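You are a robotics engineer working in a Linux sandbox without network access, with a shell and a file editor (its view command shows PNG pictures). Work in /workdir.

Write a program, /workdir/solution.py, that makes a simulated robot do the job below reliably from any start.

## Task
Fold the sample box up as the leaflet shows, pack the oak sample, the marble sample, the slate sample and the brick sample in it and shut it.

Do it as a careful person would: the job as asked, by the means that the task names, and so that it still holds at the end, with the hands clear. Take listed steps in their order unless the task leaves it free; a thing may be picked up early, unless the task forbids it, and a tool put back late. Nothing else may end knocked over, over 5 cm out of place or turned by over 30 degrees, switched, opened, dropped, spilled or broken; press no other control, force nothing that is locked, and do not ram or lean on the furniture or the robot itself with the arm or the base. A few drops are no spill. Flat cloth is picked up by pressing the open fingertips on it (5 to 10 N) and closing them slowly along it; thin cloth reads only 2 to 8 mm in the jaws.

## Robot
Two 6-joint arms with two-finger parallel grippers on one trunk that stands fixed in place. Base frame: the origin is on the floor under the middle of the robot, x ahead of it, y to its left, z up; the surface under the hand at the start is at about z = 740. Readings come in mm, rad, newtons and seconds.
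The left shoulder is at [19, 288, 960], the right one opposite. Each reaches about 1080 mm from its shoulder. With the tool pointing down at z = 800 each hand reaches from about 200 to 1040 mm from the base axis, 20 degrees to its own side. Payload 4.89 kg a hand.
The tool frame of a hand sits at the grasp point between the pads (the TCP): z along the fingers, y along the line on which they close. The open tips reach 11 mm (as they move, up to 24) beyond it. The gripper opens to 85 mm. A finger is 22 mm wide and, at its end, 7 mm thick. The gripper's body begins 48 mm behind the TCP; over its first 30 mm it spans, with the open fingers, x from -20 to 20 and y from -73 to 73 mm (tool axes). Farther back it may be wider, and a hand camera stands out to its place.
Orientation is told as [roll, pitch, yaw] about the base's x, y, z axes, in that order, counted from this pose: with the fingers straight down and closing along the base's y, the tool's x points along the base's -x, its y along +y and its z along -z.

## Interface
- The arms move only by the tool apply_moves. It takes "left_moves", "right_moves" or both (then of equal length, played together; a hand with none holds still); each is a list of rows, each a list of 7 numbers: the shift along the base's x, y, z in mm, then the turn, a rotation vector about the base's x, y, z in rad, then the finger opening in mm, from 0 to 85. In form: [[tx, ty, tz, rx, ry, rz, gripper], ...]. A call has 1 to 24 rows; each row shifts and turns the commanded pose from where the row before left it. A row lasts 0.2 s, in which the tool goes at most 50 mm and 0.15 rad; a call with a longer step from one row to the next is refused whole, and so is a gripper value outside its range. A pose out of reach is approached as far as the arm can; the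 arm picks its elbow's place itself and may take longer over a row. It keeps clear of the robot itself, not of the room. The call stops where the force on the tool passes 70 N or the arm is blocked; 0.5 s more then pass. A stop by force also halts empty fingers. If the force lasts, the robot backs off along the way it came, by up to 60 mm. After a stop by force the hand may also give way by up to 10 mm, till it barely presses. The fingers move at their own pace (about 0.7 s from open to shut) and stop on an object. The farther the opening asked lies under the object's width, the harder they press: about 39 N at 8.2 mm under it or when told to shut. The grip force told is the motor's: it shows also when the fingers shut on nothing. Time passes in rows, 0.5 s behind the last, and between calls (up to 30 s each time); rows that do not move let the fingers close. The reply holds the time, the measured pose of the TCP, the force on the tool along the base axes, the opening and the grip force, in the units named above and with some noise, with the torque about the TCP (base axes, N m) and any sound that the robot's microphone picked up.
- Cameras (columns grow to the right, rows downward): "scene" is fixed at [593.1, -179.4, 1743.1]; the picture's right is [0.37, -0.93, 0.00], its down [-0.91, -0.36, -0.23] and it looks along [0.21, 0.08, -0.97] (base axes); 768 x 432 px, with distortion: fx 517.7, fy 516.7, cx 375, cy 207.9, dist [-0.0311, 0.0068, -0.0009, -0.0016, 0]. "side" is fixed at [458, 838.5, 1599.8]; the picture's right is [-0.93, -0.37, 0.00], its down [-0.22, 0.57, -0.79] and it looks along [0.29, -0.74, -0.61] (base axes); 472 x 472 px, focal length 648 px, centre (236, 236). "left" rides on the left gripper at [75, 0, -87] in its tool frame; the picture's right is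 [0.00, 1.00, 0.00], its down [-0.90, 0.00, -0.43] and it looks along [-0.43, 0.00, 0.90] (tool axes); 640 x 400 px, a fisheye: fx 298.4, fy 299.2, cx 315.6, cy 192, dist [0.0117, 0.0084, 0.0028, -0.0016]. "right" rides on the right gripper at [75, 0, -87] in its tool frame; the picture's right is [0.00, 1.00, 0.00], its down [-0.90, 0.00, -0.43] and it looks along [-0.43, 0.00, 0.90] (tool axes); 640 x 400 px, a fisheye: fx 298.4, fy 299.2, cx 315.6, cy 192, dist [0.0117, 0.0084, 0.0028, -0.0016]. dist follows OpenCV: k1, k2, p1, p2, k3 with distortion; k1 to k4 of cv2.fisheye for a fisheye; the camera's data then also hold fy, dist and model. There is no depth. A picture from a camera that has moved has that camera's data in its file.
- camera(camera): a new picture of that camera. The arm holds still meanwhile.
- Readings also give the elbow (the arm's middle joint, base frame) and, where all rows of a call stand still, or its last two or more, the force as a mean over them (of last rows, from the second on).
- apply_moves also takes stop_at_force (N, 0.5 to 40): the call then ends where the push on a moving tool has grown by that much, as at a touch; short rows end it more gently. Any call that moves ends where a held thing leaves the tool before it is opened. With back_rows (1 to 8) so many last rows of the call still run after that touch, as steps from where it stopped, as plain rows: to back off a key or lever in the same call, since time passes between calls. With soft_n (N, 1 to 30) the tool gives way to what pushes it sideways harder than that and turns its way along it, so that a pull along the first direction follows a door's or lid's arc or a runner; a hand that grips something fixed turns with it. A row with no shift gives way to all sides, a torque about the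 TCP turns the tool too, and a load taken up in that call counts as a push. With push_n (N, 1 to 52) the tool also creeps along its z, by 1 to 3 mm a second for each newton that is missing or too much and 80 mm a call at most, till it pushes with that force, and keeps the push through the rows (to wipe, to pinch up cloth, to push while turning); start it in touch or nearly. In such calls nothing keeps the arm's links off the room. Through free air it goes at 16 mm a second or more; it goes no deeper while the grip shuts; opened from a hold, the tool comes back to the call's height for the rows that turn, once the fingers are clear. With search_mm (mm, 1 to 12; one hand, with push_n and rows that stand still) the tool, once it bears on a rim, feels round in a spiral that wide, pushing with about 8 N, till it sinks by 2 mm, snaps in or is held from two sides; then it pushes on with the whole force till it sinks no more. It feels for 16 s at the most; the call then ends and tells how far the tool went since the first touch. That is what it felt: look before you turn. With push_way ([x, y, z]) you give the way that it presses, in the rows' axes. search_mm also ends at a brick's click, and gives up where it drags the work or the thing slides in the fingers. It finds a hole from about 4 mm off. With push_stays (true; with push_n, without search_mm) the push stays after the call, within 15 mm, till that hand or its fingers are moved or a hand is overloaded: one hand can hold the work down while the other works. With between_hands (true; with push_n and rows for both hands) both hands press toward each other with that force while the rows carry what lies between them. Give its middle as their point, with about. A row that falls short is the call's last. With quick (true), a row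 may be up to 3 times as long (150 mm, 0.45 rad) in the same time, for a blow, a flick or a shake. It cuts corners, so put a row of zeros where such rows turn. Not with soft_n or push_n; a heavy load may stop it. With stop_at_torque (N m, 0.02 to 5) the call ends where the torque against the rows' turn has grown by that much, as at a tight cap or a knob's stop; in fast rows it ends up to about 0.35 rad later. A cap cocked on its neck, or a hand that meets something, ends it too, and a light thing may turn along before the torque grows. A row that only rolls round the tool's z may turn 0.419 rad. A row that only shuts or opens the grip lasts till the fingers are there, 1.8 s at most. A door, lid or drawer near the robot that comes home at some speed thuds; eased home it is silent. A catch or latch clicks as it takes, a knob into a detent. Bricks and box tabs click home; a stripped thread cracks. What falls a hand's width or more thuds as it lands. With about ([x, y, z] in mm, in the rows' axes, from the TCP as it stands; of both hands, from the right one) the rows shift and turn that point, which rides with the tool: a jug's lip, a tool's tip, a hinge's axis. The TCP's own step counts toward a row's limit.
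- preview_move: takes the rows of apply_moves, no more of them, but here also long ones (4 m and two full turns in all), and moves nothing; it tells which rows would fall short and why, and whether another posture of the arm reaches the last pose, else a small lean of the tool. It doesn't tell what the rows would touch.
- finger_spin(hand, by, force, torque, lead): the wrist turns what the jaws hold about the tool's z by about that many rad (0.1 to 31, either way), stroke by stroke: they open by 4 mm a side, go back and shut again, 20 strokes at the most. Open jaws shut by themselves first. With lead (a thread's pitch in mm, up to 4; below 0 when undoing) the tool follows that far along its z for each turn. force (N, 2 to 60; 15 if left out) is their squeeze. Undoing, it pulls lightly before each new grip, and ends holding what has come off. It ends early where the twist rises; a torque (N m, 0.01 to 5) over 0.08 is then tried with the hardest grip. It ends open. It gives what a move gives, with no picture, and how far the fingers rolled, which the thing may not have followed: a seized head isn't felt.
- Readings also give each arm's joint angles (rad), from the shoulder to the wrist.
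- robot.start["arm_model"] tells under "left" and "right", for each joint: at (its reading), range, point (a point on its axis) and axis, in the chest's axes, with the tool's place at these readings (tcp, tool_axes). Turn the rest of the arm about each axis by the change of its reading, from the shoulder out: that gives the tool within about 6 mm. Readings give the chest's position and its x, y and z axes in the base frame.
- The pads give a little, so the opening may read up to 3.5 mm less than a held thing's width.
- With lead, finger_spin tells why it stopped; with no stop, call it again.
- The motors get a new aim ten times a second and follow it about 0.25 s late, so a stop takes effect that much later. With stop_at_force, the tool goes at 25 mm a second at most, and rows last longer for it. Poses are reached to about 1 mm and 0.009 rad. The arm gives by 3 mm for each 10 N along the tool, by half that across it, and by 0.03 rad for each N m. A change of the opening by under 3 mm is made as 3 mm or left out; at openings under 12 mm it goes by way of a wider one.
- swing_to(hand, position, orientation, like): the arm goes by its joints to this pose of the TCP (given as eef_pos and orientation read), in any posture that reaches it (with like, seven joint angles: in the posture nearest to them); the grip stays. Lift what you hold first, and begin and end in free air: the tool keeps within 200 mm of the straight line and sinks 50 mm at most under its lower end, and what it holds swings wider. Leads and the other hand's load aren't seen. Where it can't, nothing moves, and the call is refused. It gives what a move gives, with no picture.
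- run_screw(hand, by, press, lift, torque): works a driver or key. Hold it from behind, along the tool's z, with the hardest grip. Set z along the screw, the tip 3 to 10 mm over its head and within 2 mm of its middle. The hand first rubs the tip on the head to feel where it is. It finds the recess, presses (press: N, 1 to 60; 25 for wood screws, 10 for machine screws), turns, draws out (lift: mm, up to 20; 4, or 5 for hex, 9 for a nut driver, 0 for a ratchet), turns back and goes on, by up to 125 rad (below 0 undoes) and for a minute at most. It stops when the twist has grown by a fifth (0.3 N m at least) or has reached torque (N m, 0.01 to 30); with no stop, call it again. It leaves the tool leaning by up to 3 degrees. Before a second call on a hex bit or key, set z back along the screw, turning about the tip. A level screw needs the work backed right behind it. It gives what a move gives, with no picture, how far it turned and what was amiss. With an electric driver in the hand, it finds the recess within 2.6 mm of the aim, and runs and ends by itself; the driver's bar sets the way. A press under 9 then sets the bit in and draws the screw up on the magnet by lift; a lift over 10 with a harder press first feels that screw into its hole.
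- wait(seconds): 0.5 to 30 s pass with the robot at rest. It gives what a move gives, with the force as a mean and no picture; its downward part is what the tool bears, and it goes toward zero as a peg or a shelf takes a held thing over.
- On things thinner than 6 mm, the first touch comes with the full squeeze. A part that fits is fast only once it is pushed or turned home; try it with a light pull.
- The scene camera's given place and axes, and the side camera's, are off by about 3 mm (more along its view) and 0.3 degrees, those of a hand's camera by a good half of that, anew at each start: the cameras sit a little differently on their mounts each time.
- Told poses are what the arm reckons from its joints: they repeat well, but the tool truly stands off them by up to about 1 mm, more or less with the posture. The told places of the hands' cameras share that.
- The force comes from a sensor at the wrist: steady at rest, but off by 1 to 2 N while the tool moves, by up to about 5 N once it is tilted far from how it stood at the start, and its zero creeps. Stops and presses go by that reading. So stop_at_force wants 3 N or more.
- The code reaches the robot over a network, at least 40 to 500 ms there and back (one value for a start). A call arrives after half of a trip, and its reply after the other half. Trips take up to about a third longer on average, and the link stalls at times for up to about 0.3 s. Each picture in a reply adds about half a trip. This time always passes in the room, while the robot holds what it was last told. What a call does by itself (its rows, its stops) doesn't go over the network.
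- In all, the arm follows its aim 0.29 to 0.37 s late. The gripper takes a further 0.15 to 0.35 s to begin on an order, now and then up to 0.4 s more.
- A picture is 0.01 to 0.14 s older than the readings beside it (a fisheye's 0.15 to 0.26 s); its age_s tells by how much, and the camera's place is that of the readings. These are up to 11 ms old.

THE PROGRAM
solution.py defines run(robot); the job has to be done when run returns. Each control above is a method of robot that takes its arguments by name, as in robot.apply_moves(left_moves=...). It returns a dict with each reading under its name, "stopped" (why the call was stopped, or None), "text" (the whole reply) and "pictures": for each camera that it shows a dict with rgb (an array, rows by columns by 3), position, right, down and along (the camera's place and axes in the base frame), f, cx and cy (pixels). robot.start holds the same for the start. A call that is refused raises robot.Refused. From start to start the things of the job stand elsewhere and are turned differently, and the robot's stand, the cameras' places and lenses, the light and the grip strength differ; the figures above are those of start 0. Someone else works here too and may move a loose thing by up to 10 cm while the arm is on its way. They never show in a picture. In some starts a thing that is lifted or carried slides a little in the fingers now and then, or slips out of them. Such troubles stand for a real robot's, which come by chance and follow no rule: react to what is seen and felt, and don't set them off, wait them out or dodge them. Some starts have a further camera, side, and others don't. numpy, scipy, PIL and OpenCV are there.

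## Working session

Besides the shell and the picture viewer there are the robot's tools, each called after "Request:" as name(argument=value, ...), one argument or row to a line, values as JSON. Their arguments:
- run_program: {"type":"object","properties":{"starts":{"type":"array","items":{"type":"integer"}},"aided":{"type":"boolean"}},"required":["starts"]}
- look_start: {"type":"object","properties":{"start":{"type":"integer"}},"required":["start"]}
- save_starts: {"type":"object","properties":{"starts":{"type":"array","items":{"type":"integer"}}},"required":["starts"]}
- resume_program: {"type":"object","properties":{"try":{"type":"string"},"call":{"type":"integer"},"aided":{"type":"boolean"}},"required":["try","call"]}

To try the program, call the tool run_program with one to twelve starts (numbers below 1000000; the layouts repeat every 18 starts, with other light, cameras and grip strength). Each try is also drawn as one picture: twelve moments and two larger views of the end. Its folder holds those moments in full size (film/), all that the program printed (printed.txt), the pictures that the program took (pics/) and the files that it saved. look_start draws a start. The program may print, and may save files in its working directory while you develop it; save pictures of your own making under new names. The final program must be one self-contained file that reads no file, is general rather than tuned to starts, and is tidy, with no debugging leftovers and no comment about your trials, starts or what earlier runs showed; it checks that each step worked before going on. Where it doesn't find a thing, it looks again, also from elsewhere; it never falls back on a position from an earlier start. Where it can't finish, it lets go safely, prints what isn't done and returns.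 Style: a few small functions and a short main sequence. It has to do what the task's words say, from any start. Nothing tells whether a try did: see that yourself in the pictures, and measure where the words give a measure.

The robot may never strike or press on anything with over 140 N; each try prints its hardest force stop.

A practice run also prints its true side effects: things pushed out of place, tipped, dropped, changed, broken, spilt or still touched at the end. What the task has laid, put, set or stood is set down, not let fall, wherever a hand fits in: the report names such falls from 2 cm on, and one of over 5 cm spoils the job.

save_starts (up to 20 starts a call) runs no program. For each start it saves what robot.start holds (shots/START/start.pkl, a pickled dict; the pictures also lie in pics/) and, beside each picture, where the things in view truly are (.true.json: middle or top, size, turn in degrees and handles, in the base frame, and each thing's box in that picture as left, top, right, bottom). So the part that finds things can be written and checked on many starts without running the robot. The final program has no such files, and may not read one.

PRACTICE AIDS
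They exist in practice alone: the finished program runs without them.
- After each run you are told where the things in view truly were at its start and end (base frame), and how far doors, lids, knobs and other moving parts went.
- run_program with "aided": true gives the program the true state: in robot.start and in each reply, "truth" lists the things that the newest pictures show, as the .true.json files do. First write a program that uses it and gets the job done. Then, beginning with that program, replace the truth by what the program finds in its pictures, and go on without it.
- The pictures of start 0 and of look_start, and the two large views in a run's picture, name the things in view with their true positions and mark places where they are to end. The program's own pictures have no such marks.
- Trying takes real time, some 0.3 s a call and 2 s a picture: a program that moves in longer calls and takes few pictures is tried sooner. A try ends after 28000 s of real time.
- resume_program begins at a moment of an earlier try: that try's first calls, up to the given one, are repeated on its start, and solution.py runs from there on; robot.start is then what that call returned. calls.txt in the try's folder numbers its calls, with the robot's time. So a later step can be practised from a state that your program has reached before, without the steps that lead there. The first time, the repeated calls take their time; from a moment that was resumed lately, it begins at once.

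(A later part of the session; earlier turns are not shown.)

View /workdir/v/sc0.png

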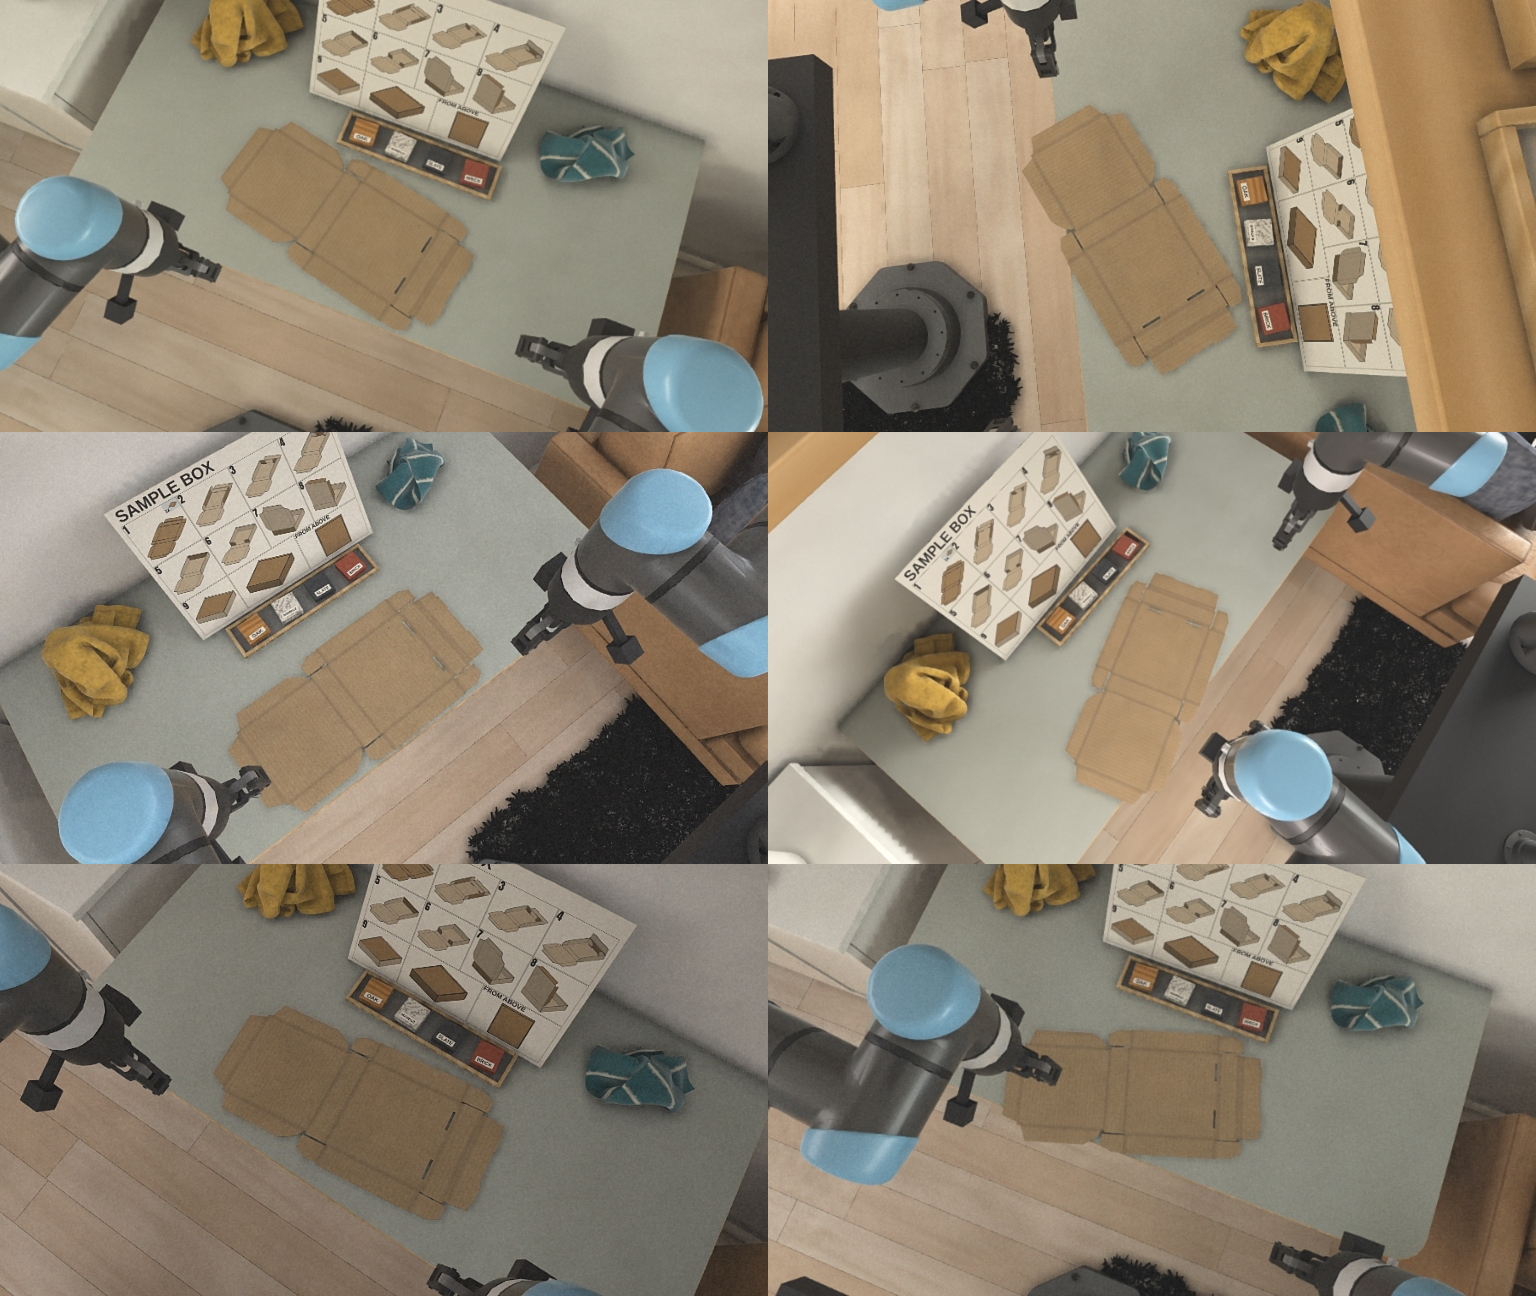

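View /workdir/v/a.png

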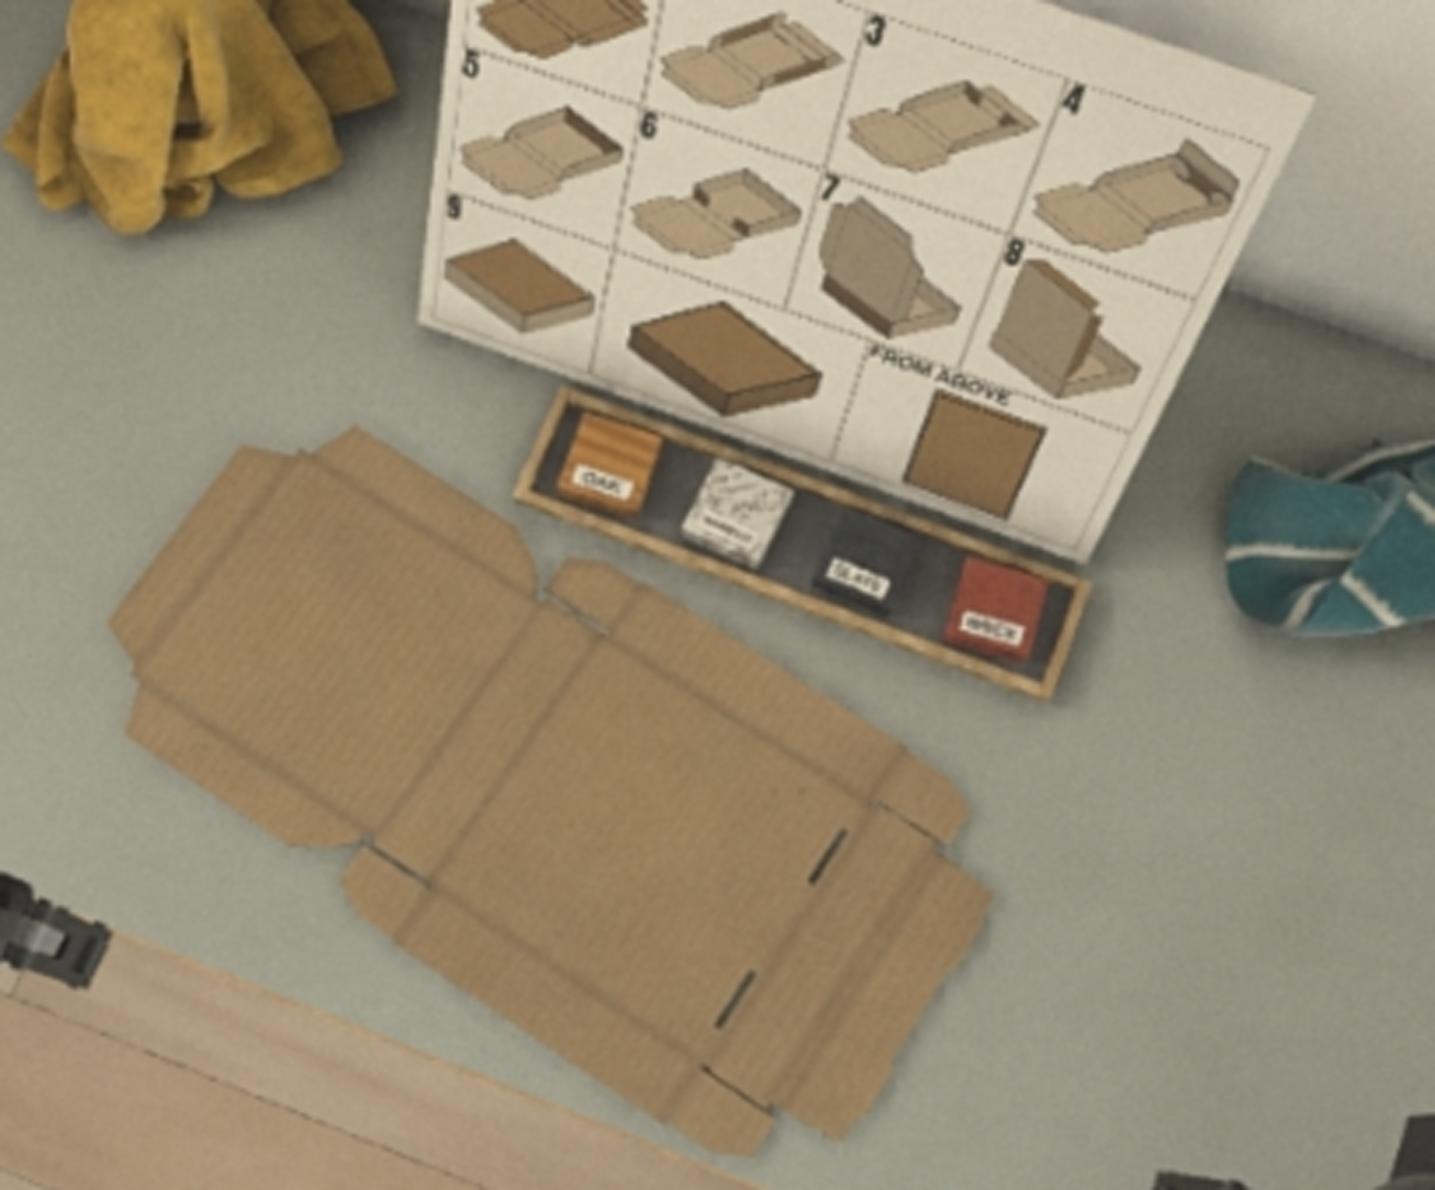

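View /workdir/v/sc1.png

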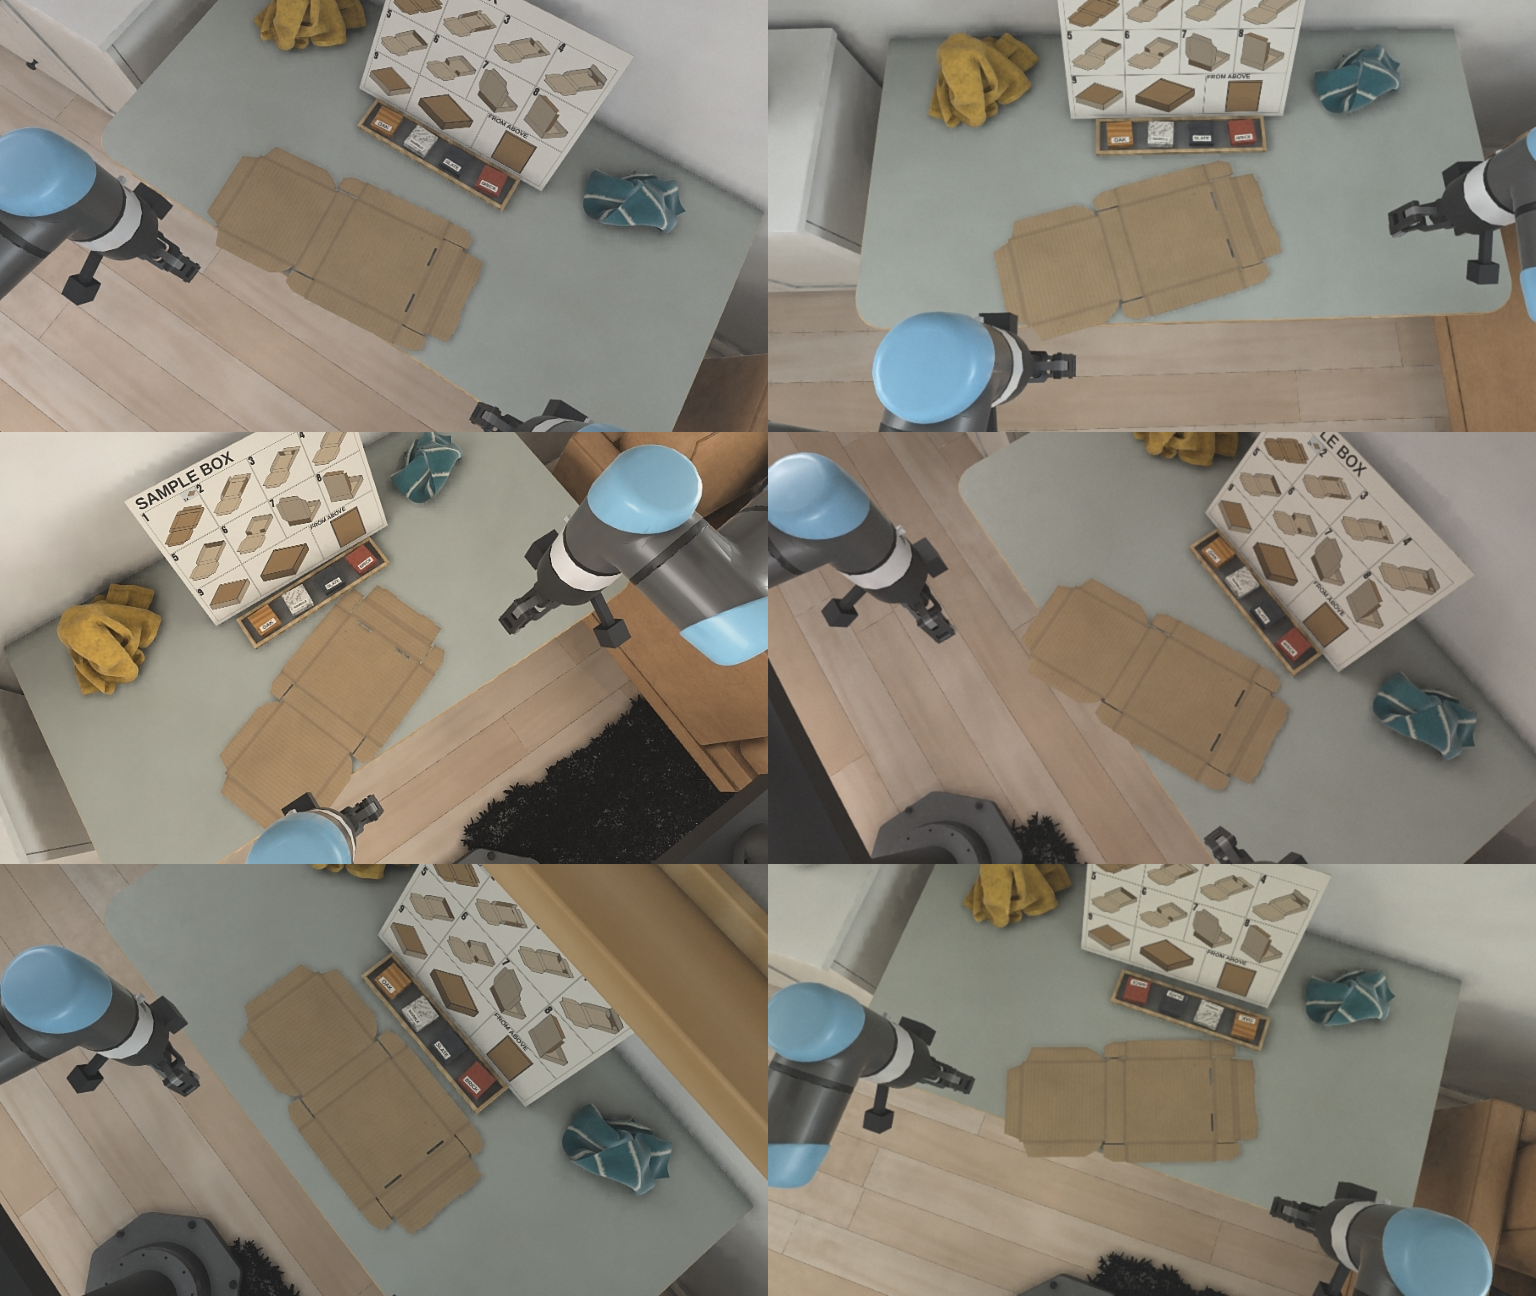

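View /workdir/v/sc2.png

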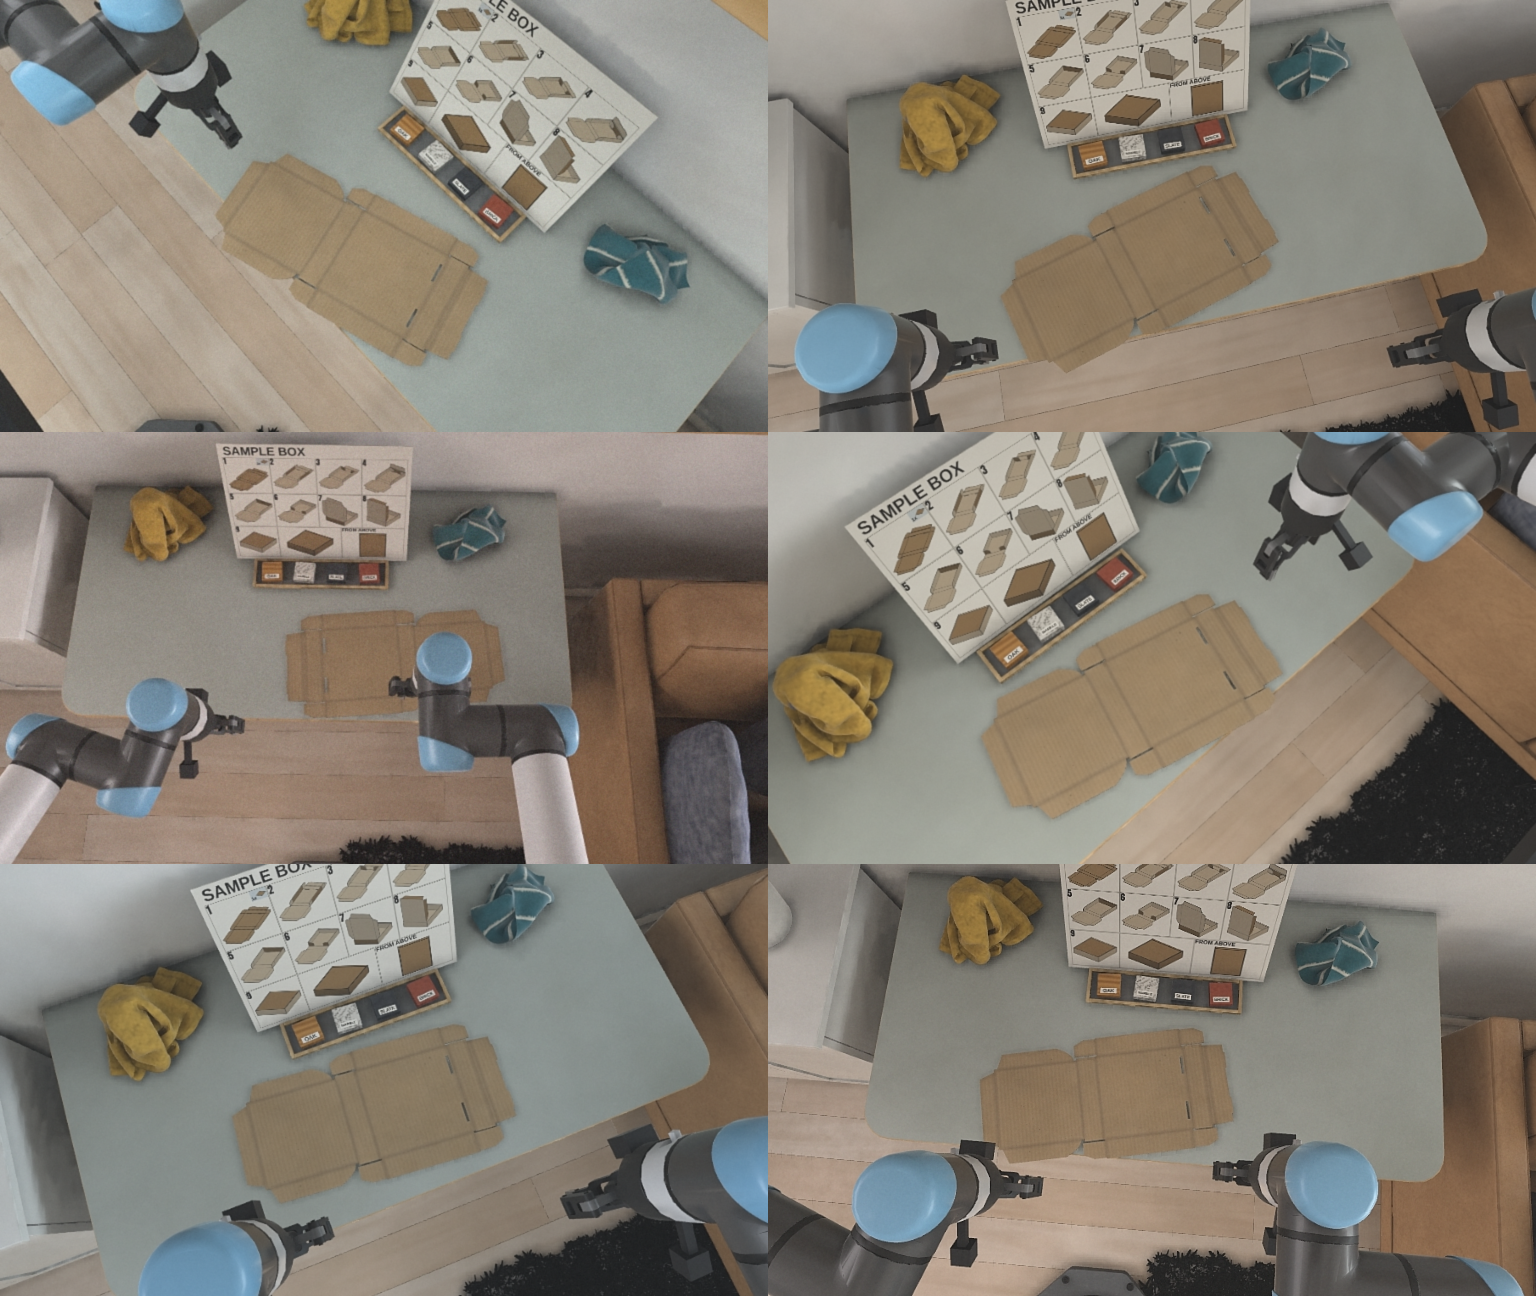

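```bash
cd /workdir; python3 - <<'E'
import pickle
d=pickle.load(open('shots/0/start.pkl','rb'))
for k,v in d.items():
    if k=='pictures':
        for c,p in v.items(): print(c,{a:(b if a!='rgb' else b.shape) for a,b in p.items()})
    else: print(k,':',v)
for s in range(18):
    d=pickle.load(open(f'shots/{s}/start.pkl','rb'))
    print(s,d['left_eef_pos'],d['right_eef_pos'],d['left_orientation'],d['right_orientation'],d['chest position'],list(d['pictures']), d['pictures']['scene']['position'])
E
```

```text
stopped : None
text : clock: 0.0
left_eef_pos: [585.0, 114.5, 1012.0]
left_orientation: [0.0, 0.0, 0.0]
left_ft_force: [0.0, 0.0, 0.0]
left_torque: [0.0, 0.0, 0.0]
left_opening: 85.2
left_finger_force: 0.0
left_joint angles: [0.304, 0.279, 0.0, 1.587, 1.868, 1.571, 0.304]
left_elbow: [170.0, 377.9, 1368.0]
right_eef_pos: [638.6, -417.7, 1074.2]
right_orientation: [0.0, 0.0, 0.0]
right_ft_force: [0.0, 0.0, 0.0]
right_torque: [0.0, 0.0, 0.0]
right_opening: 85.2
right_finger_force: 0.0
right_joint angles: [-0.23, 0.18, 0.0, 1.55, 1.73, 1.571, -0.23]
right_elbow: [136.0, -430.0, 1378.0]
chest position: [-0.1, -0.2, 960.1]
chest axes: [[1.0, 0.0, 0.0], [0.0, 1.0, 0.0], [0.0, 0.0, 1.0]]
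clock : 0.0
left_eef_pos : [585.0, 114.5, 1012.0]
left_orientation : [0.0, 0.0, 0.0]
left_ft_force : [0.0, 0.0, 0.0]
left_torque : [0.0, 0.0, 0.0]
left_opening : 85.2
left_finger_force : 0.0
left_joint angles : [0.304, 0.279, 0.0, 1.587, 1.868, 1.571, 0.304]
left_elbow : [170.0, 377.9, 1368.0]
right_eef_pos : [638.6, -417.7, 1074.2]
right_orientation : [0.0, 0.0, 0.0]
right_ft_force : [0.0, 0.0, 0.0]
right_torque : [0.0, 0.0, 0.0]
right_opening : 85.2
right_finger_force : 0.0
right_joint angles : [-0.23, 0.18, 0.0, 1.55, 1.73, 1.571, -0.23]
right_elbow : [136.0, -430.0, 1378.0]
chest position : [-0.1, -0.2, 960.1]
chest axes : [[1.0, 0.0, 0.0], [0.0, 1.0, 0.0], [0.0, 0.0, 1.0]]
scene {'position': array([ 593.1, -179.4, 1743.1]), 'right': array([ 0.3674, -0.9301,  0.    ]), 'down': array([-0.9058, -0.3578, -0.2271]), 'along': array([ 0.2112,  0.0834, -0.9739]), 'f': 517.7, 'cx': 375.0, 'cy': 207.9, 'fy': 516.7, 'dist': array([-0.0311,  0.0068, -0.0009, -0.0016,  0.    ]), 'model': 'radial', 'age_s': 0.091, 'rgb': (432, 768, 3)}
right {'position': array([ 564.4, -418.1, 1161. ]), 'right': array([ 4.0e-04,  1.0e+00, -1.1e-03]), 'down': array([9.037e-01, 1.000e-04, 4.280e-01]), 'along': array([ 0.428 , -0.0011, -0.9037]), 'f': 298.4, 'cx': 315.6, 'cy': 192.0, 'fy': 299.2, 'dist': array([ 0.0117,  0.0084,  0.0028, -0.0016]), 'model': 'fisheye', 'age_s': 0.202, 'rgb': (400, 640, 3)}
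left {'position': array([ 509.9,  114.3, 1098.8]), 'right': array([ 7.0e-04,  1.0e+00, -1.1e-03]), 'down': array([ 9.034e-01, -2.000e-04,  4.286e-01]), 'along': array([ 0.4286, -0.0012, -0.9034]), 'f': 298.4, 'cx': 315.6, 'cy': 192.0, 'fy': 299.2, 'dist': array([ 0.0117,  0.0084,  0.0028, -0.0016]), 'model': 'fisheye', 'age_s': 0.183, 'rgb': (400, 640, 3)}
side {'position': array([ 458. ,  838.5, 1599.8]), 'right': array([-0.9304, -0.3665,  0.    ]), 'down': array([-0.2233,  0.5669, -0.7929]), 'along': array([ 0.2906, -0.7378, -0.6093]), 'f': 648.4, 'cx': 236.0, 'cy': 236.0, 'age_s': 0.093, 'rgb': (472, 472, 3)}
arm_model : {'left': {'at': [0.30456, 0.27995, 0.0, 1.58685, 1.86698, 1.57062, 0.30456], 'range': [[-2.96706, 2.96706], [-1.65806, 1.95477], [0.0, 0.0], [0.03491, 2.86234], [-1.15192, 4.76475], [-2.96706, 2.96706], [-3.05433, 3.05433]], 'point': [[60.0, 420.0, 0.0], [18.6, 288.3, 0.0], [18.6, 288.3, 0.0], [169.9, 378.1, 408.5], [527.6, 265.7, 294.1], [489.5, 144.5, 294.1], [585.0, 114.5, 194.1]], 'axis': [[0.0, 0.0, -1.0], [0.2998, 0.954, 0.0], [0.0, 0.0, 0.0], [0.2998, 0.954, 0.0], [-0.2998, -0.954, 0.0], [0.954, -0.2998, 0.0002], [-0.0001, 0.0002, 1.0]], 'slides': [False, False, False, False, False, False, False], 'tcp': [585.0, 114.5, 52.1], 'tool_axes': [[-1.0, 0.0, -0.0001], [0.0, 1.0, -0.0002], [0.0001, -0.0002, -1.0]]}, 'right': {'at': [-0.22951, 0.17959, 0.0, 1.54968, 1.72875, 1.57115, -0.23021], 'range': [[-2.96706, 2.96706], [-1.65806, 1.95477], [0.0, 0.0], [0.03491, 2.86234], [-1.15192, 4.76475], [-2.96706, 2.96706], [-3.05433, 3.05433]], 'point': [[60.0, -420.0, 0.0], [91.4, -285.6, 0.0], [91.4, -285.6, 0.0], [135.5, -430.5, 418.2], [512.5, -518.5, 356.3], [541.4, -394.9, 356.3], [638.7, -417.6, 256.2]], 'axis': [[0.0, 0.0, 1.0], [0.2276, 0.9738, 0.0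], [0.0, 0.0, 0.0], [0.2276, 0.9738, 0.0], [-0.2276, -0.9738, 0.0], [-0.9738, 0.2276, 0.0005], [-0.0005, -0.0002, -1.0]], 'slides': [False, False, False, False, False, False, False], 'tcp': [638.6, -417.7, 114.2], 'tool_axes': [[-1.0, -0.0006, 0.0005], [-0.0006, 1.0, -0.0002], [-0.0005, -0.0002, -1.0]]}}
0 [585.0, 114.5, 1012.0] [638.6, -417.7, 1074.2] [0.0, 0.0, 0.0] [0.0, 0.0, 0.0] [-0.1, -0.2, 960.1] ['scene', 'right', 'left', 'side'] [ 593.1 -179.4 1743.1]
1 [634.1, 413.1, 989.2] [529.3, -184.0, 980.3] [-0.002, -0.002, -0.002] [0.0, 0.0, 0.0] [0.0, 0.2, 960.0] ['scene', 'right', 'left', 'side'] [ 733.3   11.9 1733.5]
2 [653.9, 251.4, 1005.4] [588.6, -240.6, 1037.5] [0.0, 0.002, -0.004] [0.0, 0.0, 0.0] [0.2, -0.3, 960.1] ['scene', 'right', 'left', 'side'] [ 540.3   98.6 1672.4]
3 [509.3, 234.0, 1020.3] [644.3, -171.2, 1028.6] [0.0, 0.002, 0.0] [0.0, 0.0, 0.001] [-0.0, -0.1, 960.0] ['scene', 'right', 'left', 'side'] [ 610.4  299.7 1701.3]
4 [583.3, 208.8, 1032.2] [576.1, -304.9, 1037.5] [0.0, 0.0, 0.0] [0.0, 0.0, 0.0] [0.0, 0.1, 960.0] ['scene', 'right', 'left', 'side'] [ 552.8 -178.9 1682.1]
5 [655.1, 236.4, 1082.5] [552.2, -230.8, 1059.5] [0.0, 0.0, -0.002] [0.0, 0.0, 0.0] [0.0, 0.1, 960.0] ['scene', 'right', 'left', 'side'] [ 595.5   22.  1734.6]
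6 [562.7, 213.5, 1013.3] [613.0, -305.4, 997.7] [-0.004, 0.0, -0.002] [0.0, 0.0, -0.002] [-0.1, -0.0, 960.1] ['scene', 'right', 'left', 'side'] [ 575.3 -119.9 1699.8]
7 [523.5, 201.2, 1037.3] [696.6, -355.7, 987.3] [0.0, 0.0, -0.002] [0.0, 0.0, -0.002] [-0.1, -0.0, 959.9] ['scene', 'right', 'left', 'side'] [ 508.3   53.5 1714.1]
8 [537.6, 158.8, 1030.6] [627.3, -236.4, 1073.3] [0.0, 0.0, 0.0] [0.0, 0.0, 0.0] [-0.1, -0.0, 959.9] ['scene', 'right', 'left', 'side'] [ 553.6   78.2 1702.2]
9 [518.0, 214.3, 1028.4] [652.3, -315.8, 1050.1] [0.0, 0.0, 0.0] [0.0, -0.002, 0.0] [0.1, -0.0, 959.8] ['scene', 'right', 'left', 'side'] [ 615.5 -163.8 1708.6]
10 [599.1, 185.8, 977.8] [640.9, -305.9, 1047.7] [0.0, 0.0, 0.0] [0.0, 0.0, -0.002] [-0.0, -0.1, 960.2] ['scene', 'right', 'left', 'side'] [ 719.  -115.3 1710.9]
11 [679.1, 287.4, 1004.4] [658.0, -299.7, 1031.4] [0.0, 0.0, -0.002] [0.0, 0.0, 0.0] [-0.2, 0.0, 960.0] ['scene', 'right', 'left', 'side'] [ 654.7  -50.5 1710.6]
12 [711.6, 279.0, 979.0] [493.6, -263.8, 1068.9] [0.002, -0.002, -0.002] [-0.002, -0.002, 0.002] [0.0, -0.1, 960.0] ['scene', 'right', 'left', 'side'] [ 618.9 -194.5 1749.8]
13 [640.8, 276.6, 985.2] [525.4, -347.7, 1017.8] [-0.002, 0.0, -0.002] [0.003, 0.002, -0.003] [-0.0, -0.0, 959.9] ['scene', 'right', 'left', 'side'] [ 550.5   37.1 1749.6]
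14 [544.8, 134.3, 991.0] [614.6, -271.1, 1002.4] [-0.002, -0.002, -0.002] [0.0, 0.002, 0.0] [-0.0, 0.1, 959.9] ['scene', 'right', 'left', 'side'] [ 415.7 -175.9 2077.5]
15 [523.7, 198.7, 1074.5] [712.1, -341.5, 977.1] [0.002, 0.002, -0.002] [0.0, 0.0, -0.002] [0.0, 0.0, 960.1] ['scene', 'right', 'left', 'side'] [ 530.7   97.8 1701.1]
16 [608.2, 108.7, 1043.5] [533.6, -286.1, 1073.7] [0.0, 0.0, 0.0] [-0.002, 0.0, 0.0] [0.0, 0.0, 959.9] ['scene', 'right', 'left', 'side'] [ 614.9  -20.2 1694.9]
17 [553.7, 90.2, 1017.0] [593.9, -290.0, 1003.0] [0.0, 0.002, 0.002] [0.0, 0.0, 0.0] [0.0, 0.1, 960.0] ['scene', 'right', 'left', 'side'] [ 601.3 -112.7 1732.1]
```

```bash
cd /workdir; mkdir -p dev; cat > dev/base.py <<'E'
import numpy as np, cv2, json
from scipy.spatial.transform import Rotation as Rot
np.set_printoptions(precision=1, suppress=True, linewidth=160)
R0 = np.diag([-1.0, 1.0, -1.0])
def rv(v): return Rot.from_rotvec(v).as_matrix()
def Rx(d): return rv([np.radians(d),0,0])
def Ry(d): return rv([0,np.radians(d),0])
def Rz(d): return rv([0,0,np.radians(d)])
class Bot:
    def __init__(s, robot):
        s.r = robot; s.last = robot.start; s.grip = {h: min(85, max(0, robot.start[h+'_opening'])) for h in ('left','right')}
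    def pose(s, h):
        return np.array(s.last[h+'_eef_pos'], float), Rot.from_euler('xyz', s.last[h+'_orientation']).as_matrix() @ R0
    def take(s, rep):
        if 'left_eef_pos' in rep: s.last = rep
        return rep
    def show(s, tag=''):
        L = s.last
        print(tag, 't', L['clock'], 'stop', L['stopped'], [l for l in L['text'].split('\n') if 'sound' in l.lower() or 'hear' in l.lower()])
        for h in ('left','right'):
            print('   ', h, L[h+'_eef_pos'], np.degrees(L[h+'_orientation']), 'F', L[h+'_ft_force'], 'open', L[h+'_opening'], L[h+'_finger_force'])
    def go(s, step=40, turn=0.13, **kw):
        """left=[(p,R,g),...], right=[...]"""
        ways = {h: kw.pop(h) for h in ('left','right') if h in kw}
        ways = {h: (w if isinstance(w, list) else [w]) for h, w in ways.items()}
        n = max(len(w) for w in ways.values())
        cur = {h: (*s.pose(h), s.grip[h]) for h in ways}
        rows = {h: [] for h in ways}
        for i in range(n):
            seg = {}; m = 1
            for h, w in ways.items():
                p, R, g = w[min(i, len(w)-1)]
                p0, Ra, g0 = cur[h]
                p = p0 if p is None else np.array(p, float); R = Ra if R is None else R; g = g0 if g is None else g
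                d = p - p0; r = Rot.from_matrix(R @ Ra.T).as_rotvec()
                m = max(m, int(np.ceil(max(np.linalg.norm(d)/step, np.linalg.norm(r)/turn))))
                seg[h] = (d, r, g); cur[h] = (p, R, g)
            for h, (d, r, g) in seg.items():
                rows[h] += [[*map(float, d/m), *map(float, r/m), float(g)]] * m
        N = len(next(iter(rows.values())))
        for i in range(0, N, 24):
            rep = s.take(s.r.apply_moves(**{h+'_moves': rows[h][i:i+24] for h in rows}, **kw))
            for h in rows: s.grip[h] = rows[h][min(N, i+24)-1][6]
            if rep['stopped']: break
        return rep
    def cam(s, c):
        rep = s.r.camera(camera=c); s.rep = rep
        return rep['pictures'][c]
E
cat > dev/mk.sh <<'E'
#!/bin/bash
cd /workdir/dev; cat base.py "$@" > ../solution.py
E
chmod +x dev/mk.sh
cat > dev/e1.py <<'E'
def run(robot):
    b = Bot(robot)
    rep = b.go(left=([600,350,1050],None,85), right=([900,-140,960], Ry(-25)@R0, 85))
    print(rep['text']); print(rep.keys(), rep['pictures'].keys())
    b.cam('right'); print(b.rep['text'], b.rep.keys())
    b.go(right=([930,-140,960], Ry(-45)@R0, 85)); b.show(); b.cam('right')
    b.go(right=([740,-120,900], Ry(25)@R0, 85)); b.show(); b.cam('right')
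    b.go(right=([760,-220,830], Ry(25)@R0, 85)); b.show(); b.cam('right')
    b.go(right=([780,80,850], Ry(25)@R0, 85)); b.show(); b.cam('right')
    b.go(right=([700,-300,1000], R0, 85)); b.show()
    b.go(left=([700,0,950], R0, 85)); b.show()
    b.go(right=([700,-250,940], Rx(80)@Rz(0)@R0, 85)); b.show(); b.cam('right'); b.cam('scene'); b.cam('side')
    b.go(left=(None, Rz(90)@R0, 85)); b.show(); b.cam('right')
    b.go(left=(None, None, 0)); b.show(); b.cam('right')
E
dev/mk.sh e1.py
```

```text
(no output)
```

Request:
run_program(
  starts=[0],
  aided=true,
)

```text
start 0: the program ran to its end; ended at 29 s after 20 calls; force stops 0; side effects: none; picture: runs/002_start0/film.png
truly, at the start (base frame, mm): sample box middle [753.0, -121.0, 741.0], turned -12.0 degrees; oak sample middle [950.0, -18.0, 753.0], turned -87.0 degrees; sample box inside top [753.0, -119.0, 743.0], turned -12.0 degrees; marble sample middle [950.0, -97.0, 753.0], turned -94.0 degrees; slate sample middle [949.0, -176.0, 753.0], turned -92.0 degrees; brick sample middle [948.0, -255.0, 753.0], turned -85.0 degrees; sample box left lid wing middle [705.0, 115.0, 741.0], turned to 0.0 degrees (shut 90.0, open 0.0); sample box left back ear middle [673.0, 9.0, 741.0], turned to 0.0 degrees (shut 90.0, open 0.0); sample box lid middle [799.0, 92.0, 741.0], turned to 0.0 degrees (shut 90.0, open 0.0); sample box left side middle [649.0, -99.0, 741.0], turned to 0.0 degrees (shut 90.0, open 0.0); sample box back wall middle [776.0, -12.0, 741.0], turned to -0.0 degrees (shut 90.0, open 0.0); sample box lid flap middle [820.0, 191.0, 741.0], turned to 0.0 degrees (shut 90.0, open 0.0); sample box inner wall middle [720.0, -274.0, 741.0], turned to 0.0 degrees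 (shut 90.0, open 0.0); sample box wall top middle [725.0, -252.0, 741.0], turned to 0.0 degrees (shut 90.0, open 0.0); sample box front wall middle [730.0, -230.0, 741.0], turned to -0.0 degrees (shut 90.0, open 0.0); sample box left front ear middle [626.0, -208.0, 741.0], turned to 0.0 degrees (shut 90.0, open 0.0)
truly, at the end (base frame, mm): sample box middle [753.0, -121.0, 741.0], turned -12.0 degrees; oak sample middle [950.0, -18.0, 753.0], turned -87.0 degrees; sample box inside top [753.0, -119.0, 743.0], turned -12.0 degrees; marble sample middle [950.0, -97.0, 753.0], turned -94.0 degrees; slate sample middle [949.0, -176.0, 753.0], turned -92.0 degrees; brick sample middle [948.0, -255.0, 753.0], turned -85.0 degrees; sample box wall top middle [725.0, -252.0, 741.0], turned to 0.0 degrees (shut 90.0, open 0.0); sample box inner wall middle [720.0, -274.0, 741.0], turned to 0.0 degrees (shut 90.0, open 0.0); sample box front wall middle [730.0, -230.0, 741.0], turned to -0.0 degrees (shut 90.0, open 0.0); sample box left back ear middle [673.0, 9.0, 741.0], turned to 0.0 degrees (shut 90.0, open 0.0); sample box left front ear middle [626.0, -208.0, 741.0], turned to 0.0 degrees (shut 90.0, open 0.0); sample box back wall middle [776.0, -12.0, 741.0], turned to -0.0 degrees (shut 90.0, open 0.0); sample box left side middle [649.0, -99.0, 741.0], turned to 0.0 degrees (shut 90.0, open 0.0); sample box left lid wing middle [705.0, 115.0, 741.0], turned to 0.0 degrees (shut 90.0, open 0.0); sample box right front ear middle [833.0, -253.0, 741.0], turned to 0.0 degrees (shut 90.0, open 0.0); sample box lid middle [799.0, 92.0, 741.0], turned to 0.0 degrees (shut 90.0, open 0.0)
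truly, parts that move: sample box left lid wing turns from 90 (shut) to 0 (open) degrees: 0 at the start, 0 to 0 on the way, 0 at the end; sample box left back ear turns from 90 (shut) to 0 (open) degrees: 0 at the start, 0 to 0 on the way, 0 at the end; sample box lid turns from 90 (shut) to 0 (open) degrees: 0 at the start, 0 to 0 on the way, 0 at the end; sample box left side turns from 90 (shut) to 0 (open) degrees: 0 at the start, 0 to 0 on the way, 0 at the end; sample box back wall turns from 90 (shut) to 0 (open) degrees: -0 at the start, -0 to -0 on the way, -0 at the end; sample box lid flap turns from 90 (shut) to 0 (open) degrees: 0 at the start, 0 to 0 on the way, 0 at the end; sample box inner wall turns from 90 (shut) to 0 (open) degrees: 0 at the start, 0 to 0 on the way, 0 at the end; sample box wall top turns from 90 (shut) to 0 (open) degrees: 0 at the start, 0 to 0 on the way, 0 at the end
04, 2.286, 1.655, 0.175]
right_elbow: [364.0, -352.9, 1250.2]
left joints allow a turn about the tool's z of: [2.793, -3.142]
right joints allow a turn about the tool's z of: [2.793, -3.142]
chest position: [0.0, -0.2, 960.1]
chest axes: [[1.0, 0.0002, 0.0], [-0.0002, 1.0, 0.0], [0.0, 0.0, 1.0]]
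dict_keys(['stopped', 'text', 'clock', 'left_eef_pos', 'left_orientation', 'left_ft_force', 'left_torque', 'left_opening', 'left_finger_force', 'left_joint angles', 'left_elbow', 'right_eef_pos', 'right_orientation', 'right_ft_force', 'right_torque', 'right_opening', 'right_finger_force', 'right_joint angles', 'right_elbow', "left joints allow a turn about the tool's z of", "right joints allow a turn about the tool's z of", 'chest position', 'chest axes', 'truth', 'pictures']) dict_keys([])
taken dict_keys(['stopped', 'text', 'taken', 'truth', 'pictures'])
 t 4.8 stop None []
    left [599.4, 350.5, 1050.0] [0. 0. 0.] F [-0.1, 0.7, -0.6] open 85.2 0.0
    right [930.0, -140.3, 960.5] [  0.2 -45.1  -0.1] F [1.3, 0.8, 0.6] open 85.2 0.1
 t 8.2 stop None []
    left [599.4, 350.5, 1049.9] [0. 0. 0.] F [-0.3, 0.6, -0.7] open 85.2 0.1
    right [740.6, -120.3, 900.9] [-0.3 25.  -0.2] F [-1.7, -0.6, -0.7] open 85.2 0.0
 t 10.2 stop None []
    left [599.5, 350.2, 1050.0] [0. 0. 0.] F [-0.1, 0.7, -0.7] open 85.2 0.1
    right [760.0, -220.5, 829.9] [ 0.2 25.  -0.1] F [-2.2, -0.6, -0.2] open 85.2 0.1
 t 12.8 stop None []
    left [599.4, 350.3, 1050.0] [0. 0. 0.] F [0.3, 0.6, -0.2] open 85.2 0.1
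    right [771.8, -20.8, 842.4] [ 0.2 24.9  0. ] F [-1.8, -0.8, -0.8] open 85.2 0.0
 t 16.1 stop None []
    left [600.0, 350.3, 1050.3] [0. 0. 0.] F [-0.3, 0.3, -0.6] open 85.2 0.1
    right [699.7, -299.9, 1000.3] [-0.1 -0.2  0.2] F [-0.1, 0.2, -0.2] open 85.2 0.0
 t 19.1 stop None []
    left [700.4, 0.3, 949.8] [0.1 0.  0. ] F [0.0, -0.3, -0.5] open 85.2 0.0
    right [699.6, -299.9, 1000.1] [-0.1 -0.2  0.2] F [-0.1, 0.0, -0.3] open 85.2 0.1
 t 22.2 stop None []
    left [700.3, 0.0, 950.1] [0. 0. 0.] F [0.8, -0.1, -0.4] open 85.2 0.0
    right [699.9, -250.6, 939.5] [80.1  0.1  0. ] F [-6.5, -0.3, -0.6] open 85.2 0.1
 t 26.7 stop None []
    left [700.5, 0.0, 950.2] [ 0.  0. 90.] F [0.3, 0.5, -0.6] open 85.2 0.0
    right [699.8, -250.5, 939.6] [80.1  0.1  0.2] F [-6.5, -0.2, -0.2] open 85.2 0.0
 t 28.9 stop None []
    left [700.4, 0.0, 950.2] [ 0.   0.  89.9] F [0.3, 0.5, -0.9] open 0.0 31.1
    right [699.8, -250.5, 939.5] [80.1  0.1  0.2] F [-6.8, -0.4, 0.0] open 85.2 0.1
```

```bash
cd /workdir; ls runs/002_start0 runs/002_start0/*/; cat runs/002_start0/calls.txt | cut -c1-200; head -30 runs/002_start0/printed.txt | cut -c1-200
cat > dev/grid.py <<'E'
import sys, cv2, numpy as np
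# usage: grid.py out cols scale files...
out, cols, sc = sys.argv[1], int(sys.argv[2]), float(sys.argv[3])
ims=[cv2.imread(f) for f in sys.argv[4:]]
ims=[cv2.resize(i,None,fx=sc,fy=sc,interpolation=cv2.INTER_CUBIC if sc>1 else cv2.INTER_AREA) for i in ims]
H=max(i.shape[0] for i in ims); W=max(i.shape[1] for i in ims)
rows=(len(ims)+cols-1)//cols
o=np.zeros((H*rows,W*cols,3),np.uint8)
for k,(i,f) in enumerate(zip(ims,sys.argv[4:])):
    y,x=H*(k//cols),W*(k%cols); o[y:y+i.shape[0],x:x+i.shape[1]]=i
    cv2.putText(o,f.split('/')[-1][:-4],(x+4,y+14),0,0.45,(0,255,255),1)
cv2.imwrite(out,o)
E
python3 dev/grid.py v/a.png 3 1 runs/002_start0/pics/*.png
```

```text
runs/002_start0:
calls.txt
film
film.png
pics
printed.txt
solution.py

runs/002_start0/film/:
00_0s.png
01_5s.png
02_5s.png
03_10s.png
04_16s.png
05_16s.png
06_22s.png
07_22s.png
08_23s.png
09_29s.png
10_29s.png
11_29s.png

runs/002_start0/pics/:
000_left.json
000_left.png
000_right.json
000_right.png
000_scene.json
000_scene.png
000_side.json
000_side.png
002_right.json
002_right.png
004_right.json
004_right.png
007_right.json
007_right.png
010_right.json
010_right.png
012_right.json
012_right.png
018_right.json
018_right.png
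019_scene.json
019_scene.png
020_side.json
020_side.png
022_right.json
022_right.png
025_right.json
025_right.png
1 2.9 s apply_moves
2 3.1 s camera
3 4.8 s apply_moves
4 5.0 s camera
5 8.2 s apply_moves
6 8.5 s camera
7 10.2 s apply_moves
8 10.5 s camera
9 12.8 s apply_moves
10 13.1 s camera
11 16.1 s apply_moves
12 19.1 s apply_moves
13 22.2 s apply_moves
14 22.5 s camera
15 22.8 s camera
16 23.1 s camera
17 26.7 s apply_moves
18 26.9 s camera
19 28.9 s apply_moves
20 29.1 s camera
clock: 2.9
left_eef_pos: [599.3, 350.4, 1050.0]
left_orientation: [-0.002, 0.0, 0.0]
left_ft_force: [-0.3, 1.1, -0.8]
left_torque: [-0.16, -0.07, 0.0]
left_opening: 85.2
left_finger_force: 0.1
left_joint angles: [-0.12, 0.108, 0.0, 1.696, 1.805, 1.569, -0.12]
left_elbow: [106.0, 419.0, 1383.1]
right_eef_pos: [899.0, -139.5, 959.8]
right_orientation: [-0.004, -0.434, 0.003]
right_ft_force: [0.6, 0.1, 0.3]
right_torque: [-0.03, 0.09, -0.04]
right_opening: 85.2
right_finger_force: 0.0
right_joint angles: [0.194, 0.82, 0.0, 1.04, 2.286, 1.655, 0.175]
right_elbow: [364.0, -352.9, 1250.2]
left joints allow a turn about the tool's z of: [2.793, -3.142]
right joints allow a turn about the tool's z of: [2.793, -3.142]
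chest position: [0.0, -0.2, 960.1]
chest axes: [[1.0, 0.0002, 0.0], [-0.0002, 1.0, 0.0], [0.0, 0.0, 1.0]]
dict_keys(['stopped', 'text', 'clock', 'left_eef_pos', 'left_orientation', 'left_ft_force', 'left_torque', 'left_opening', 'left_finger_force', 'left_joint angles', 'left_elbow', 'right_eef_pos', 'rig
taken dict_keys(['stopped', 'text', 'taken', 'truth', 'pictures'])
 t 4.8 stop None []
    left [599.4, 350.5, 1050.0] [0. 0. 0.] F [-0.1, 0.7, -0.6] open 85.2 0.0
    right [930.0, -140.3, 960.5] [  0.2 -45.1  -0.1] F [1.3, 0.8, 0.6] open 85.2 0.1
 t 8.2 stop None []
    left [599.4, 350.5, 1049.9] [0. 0. 0.] F [-0.3, 0.6, -0.7] open 85.2 0.1
    right [740.6, -120.3, 900.9] [-0.3 25.  -0.2] F [-1.7, -0.6, -0.7] open 85.2 0.0
 t 10.2 stop None []
```

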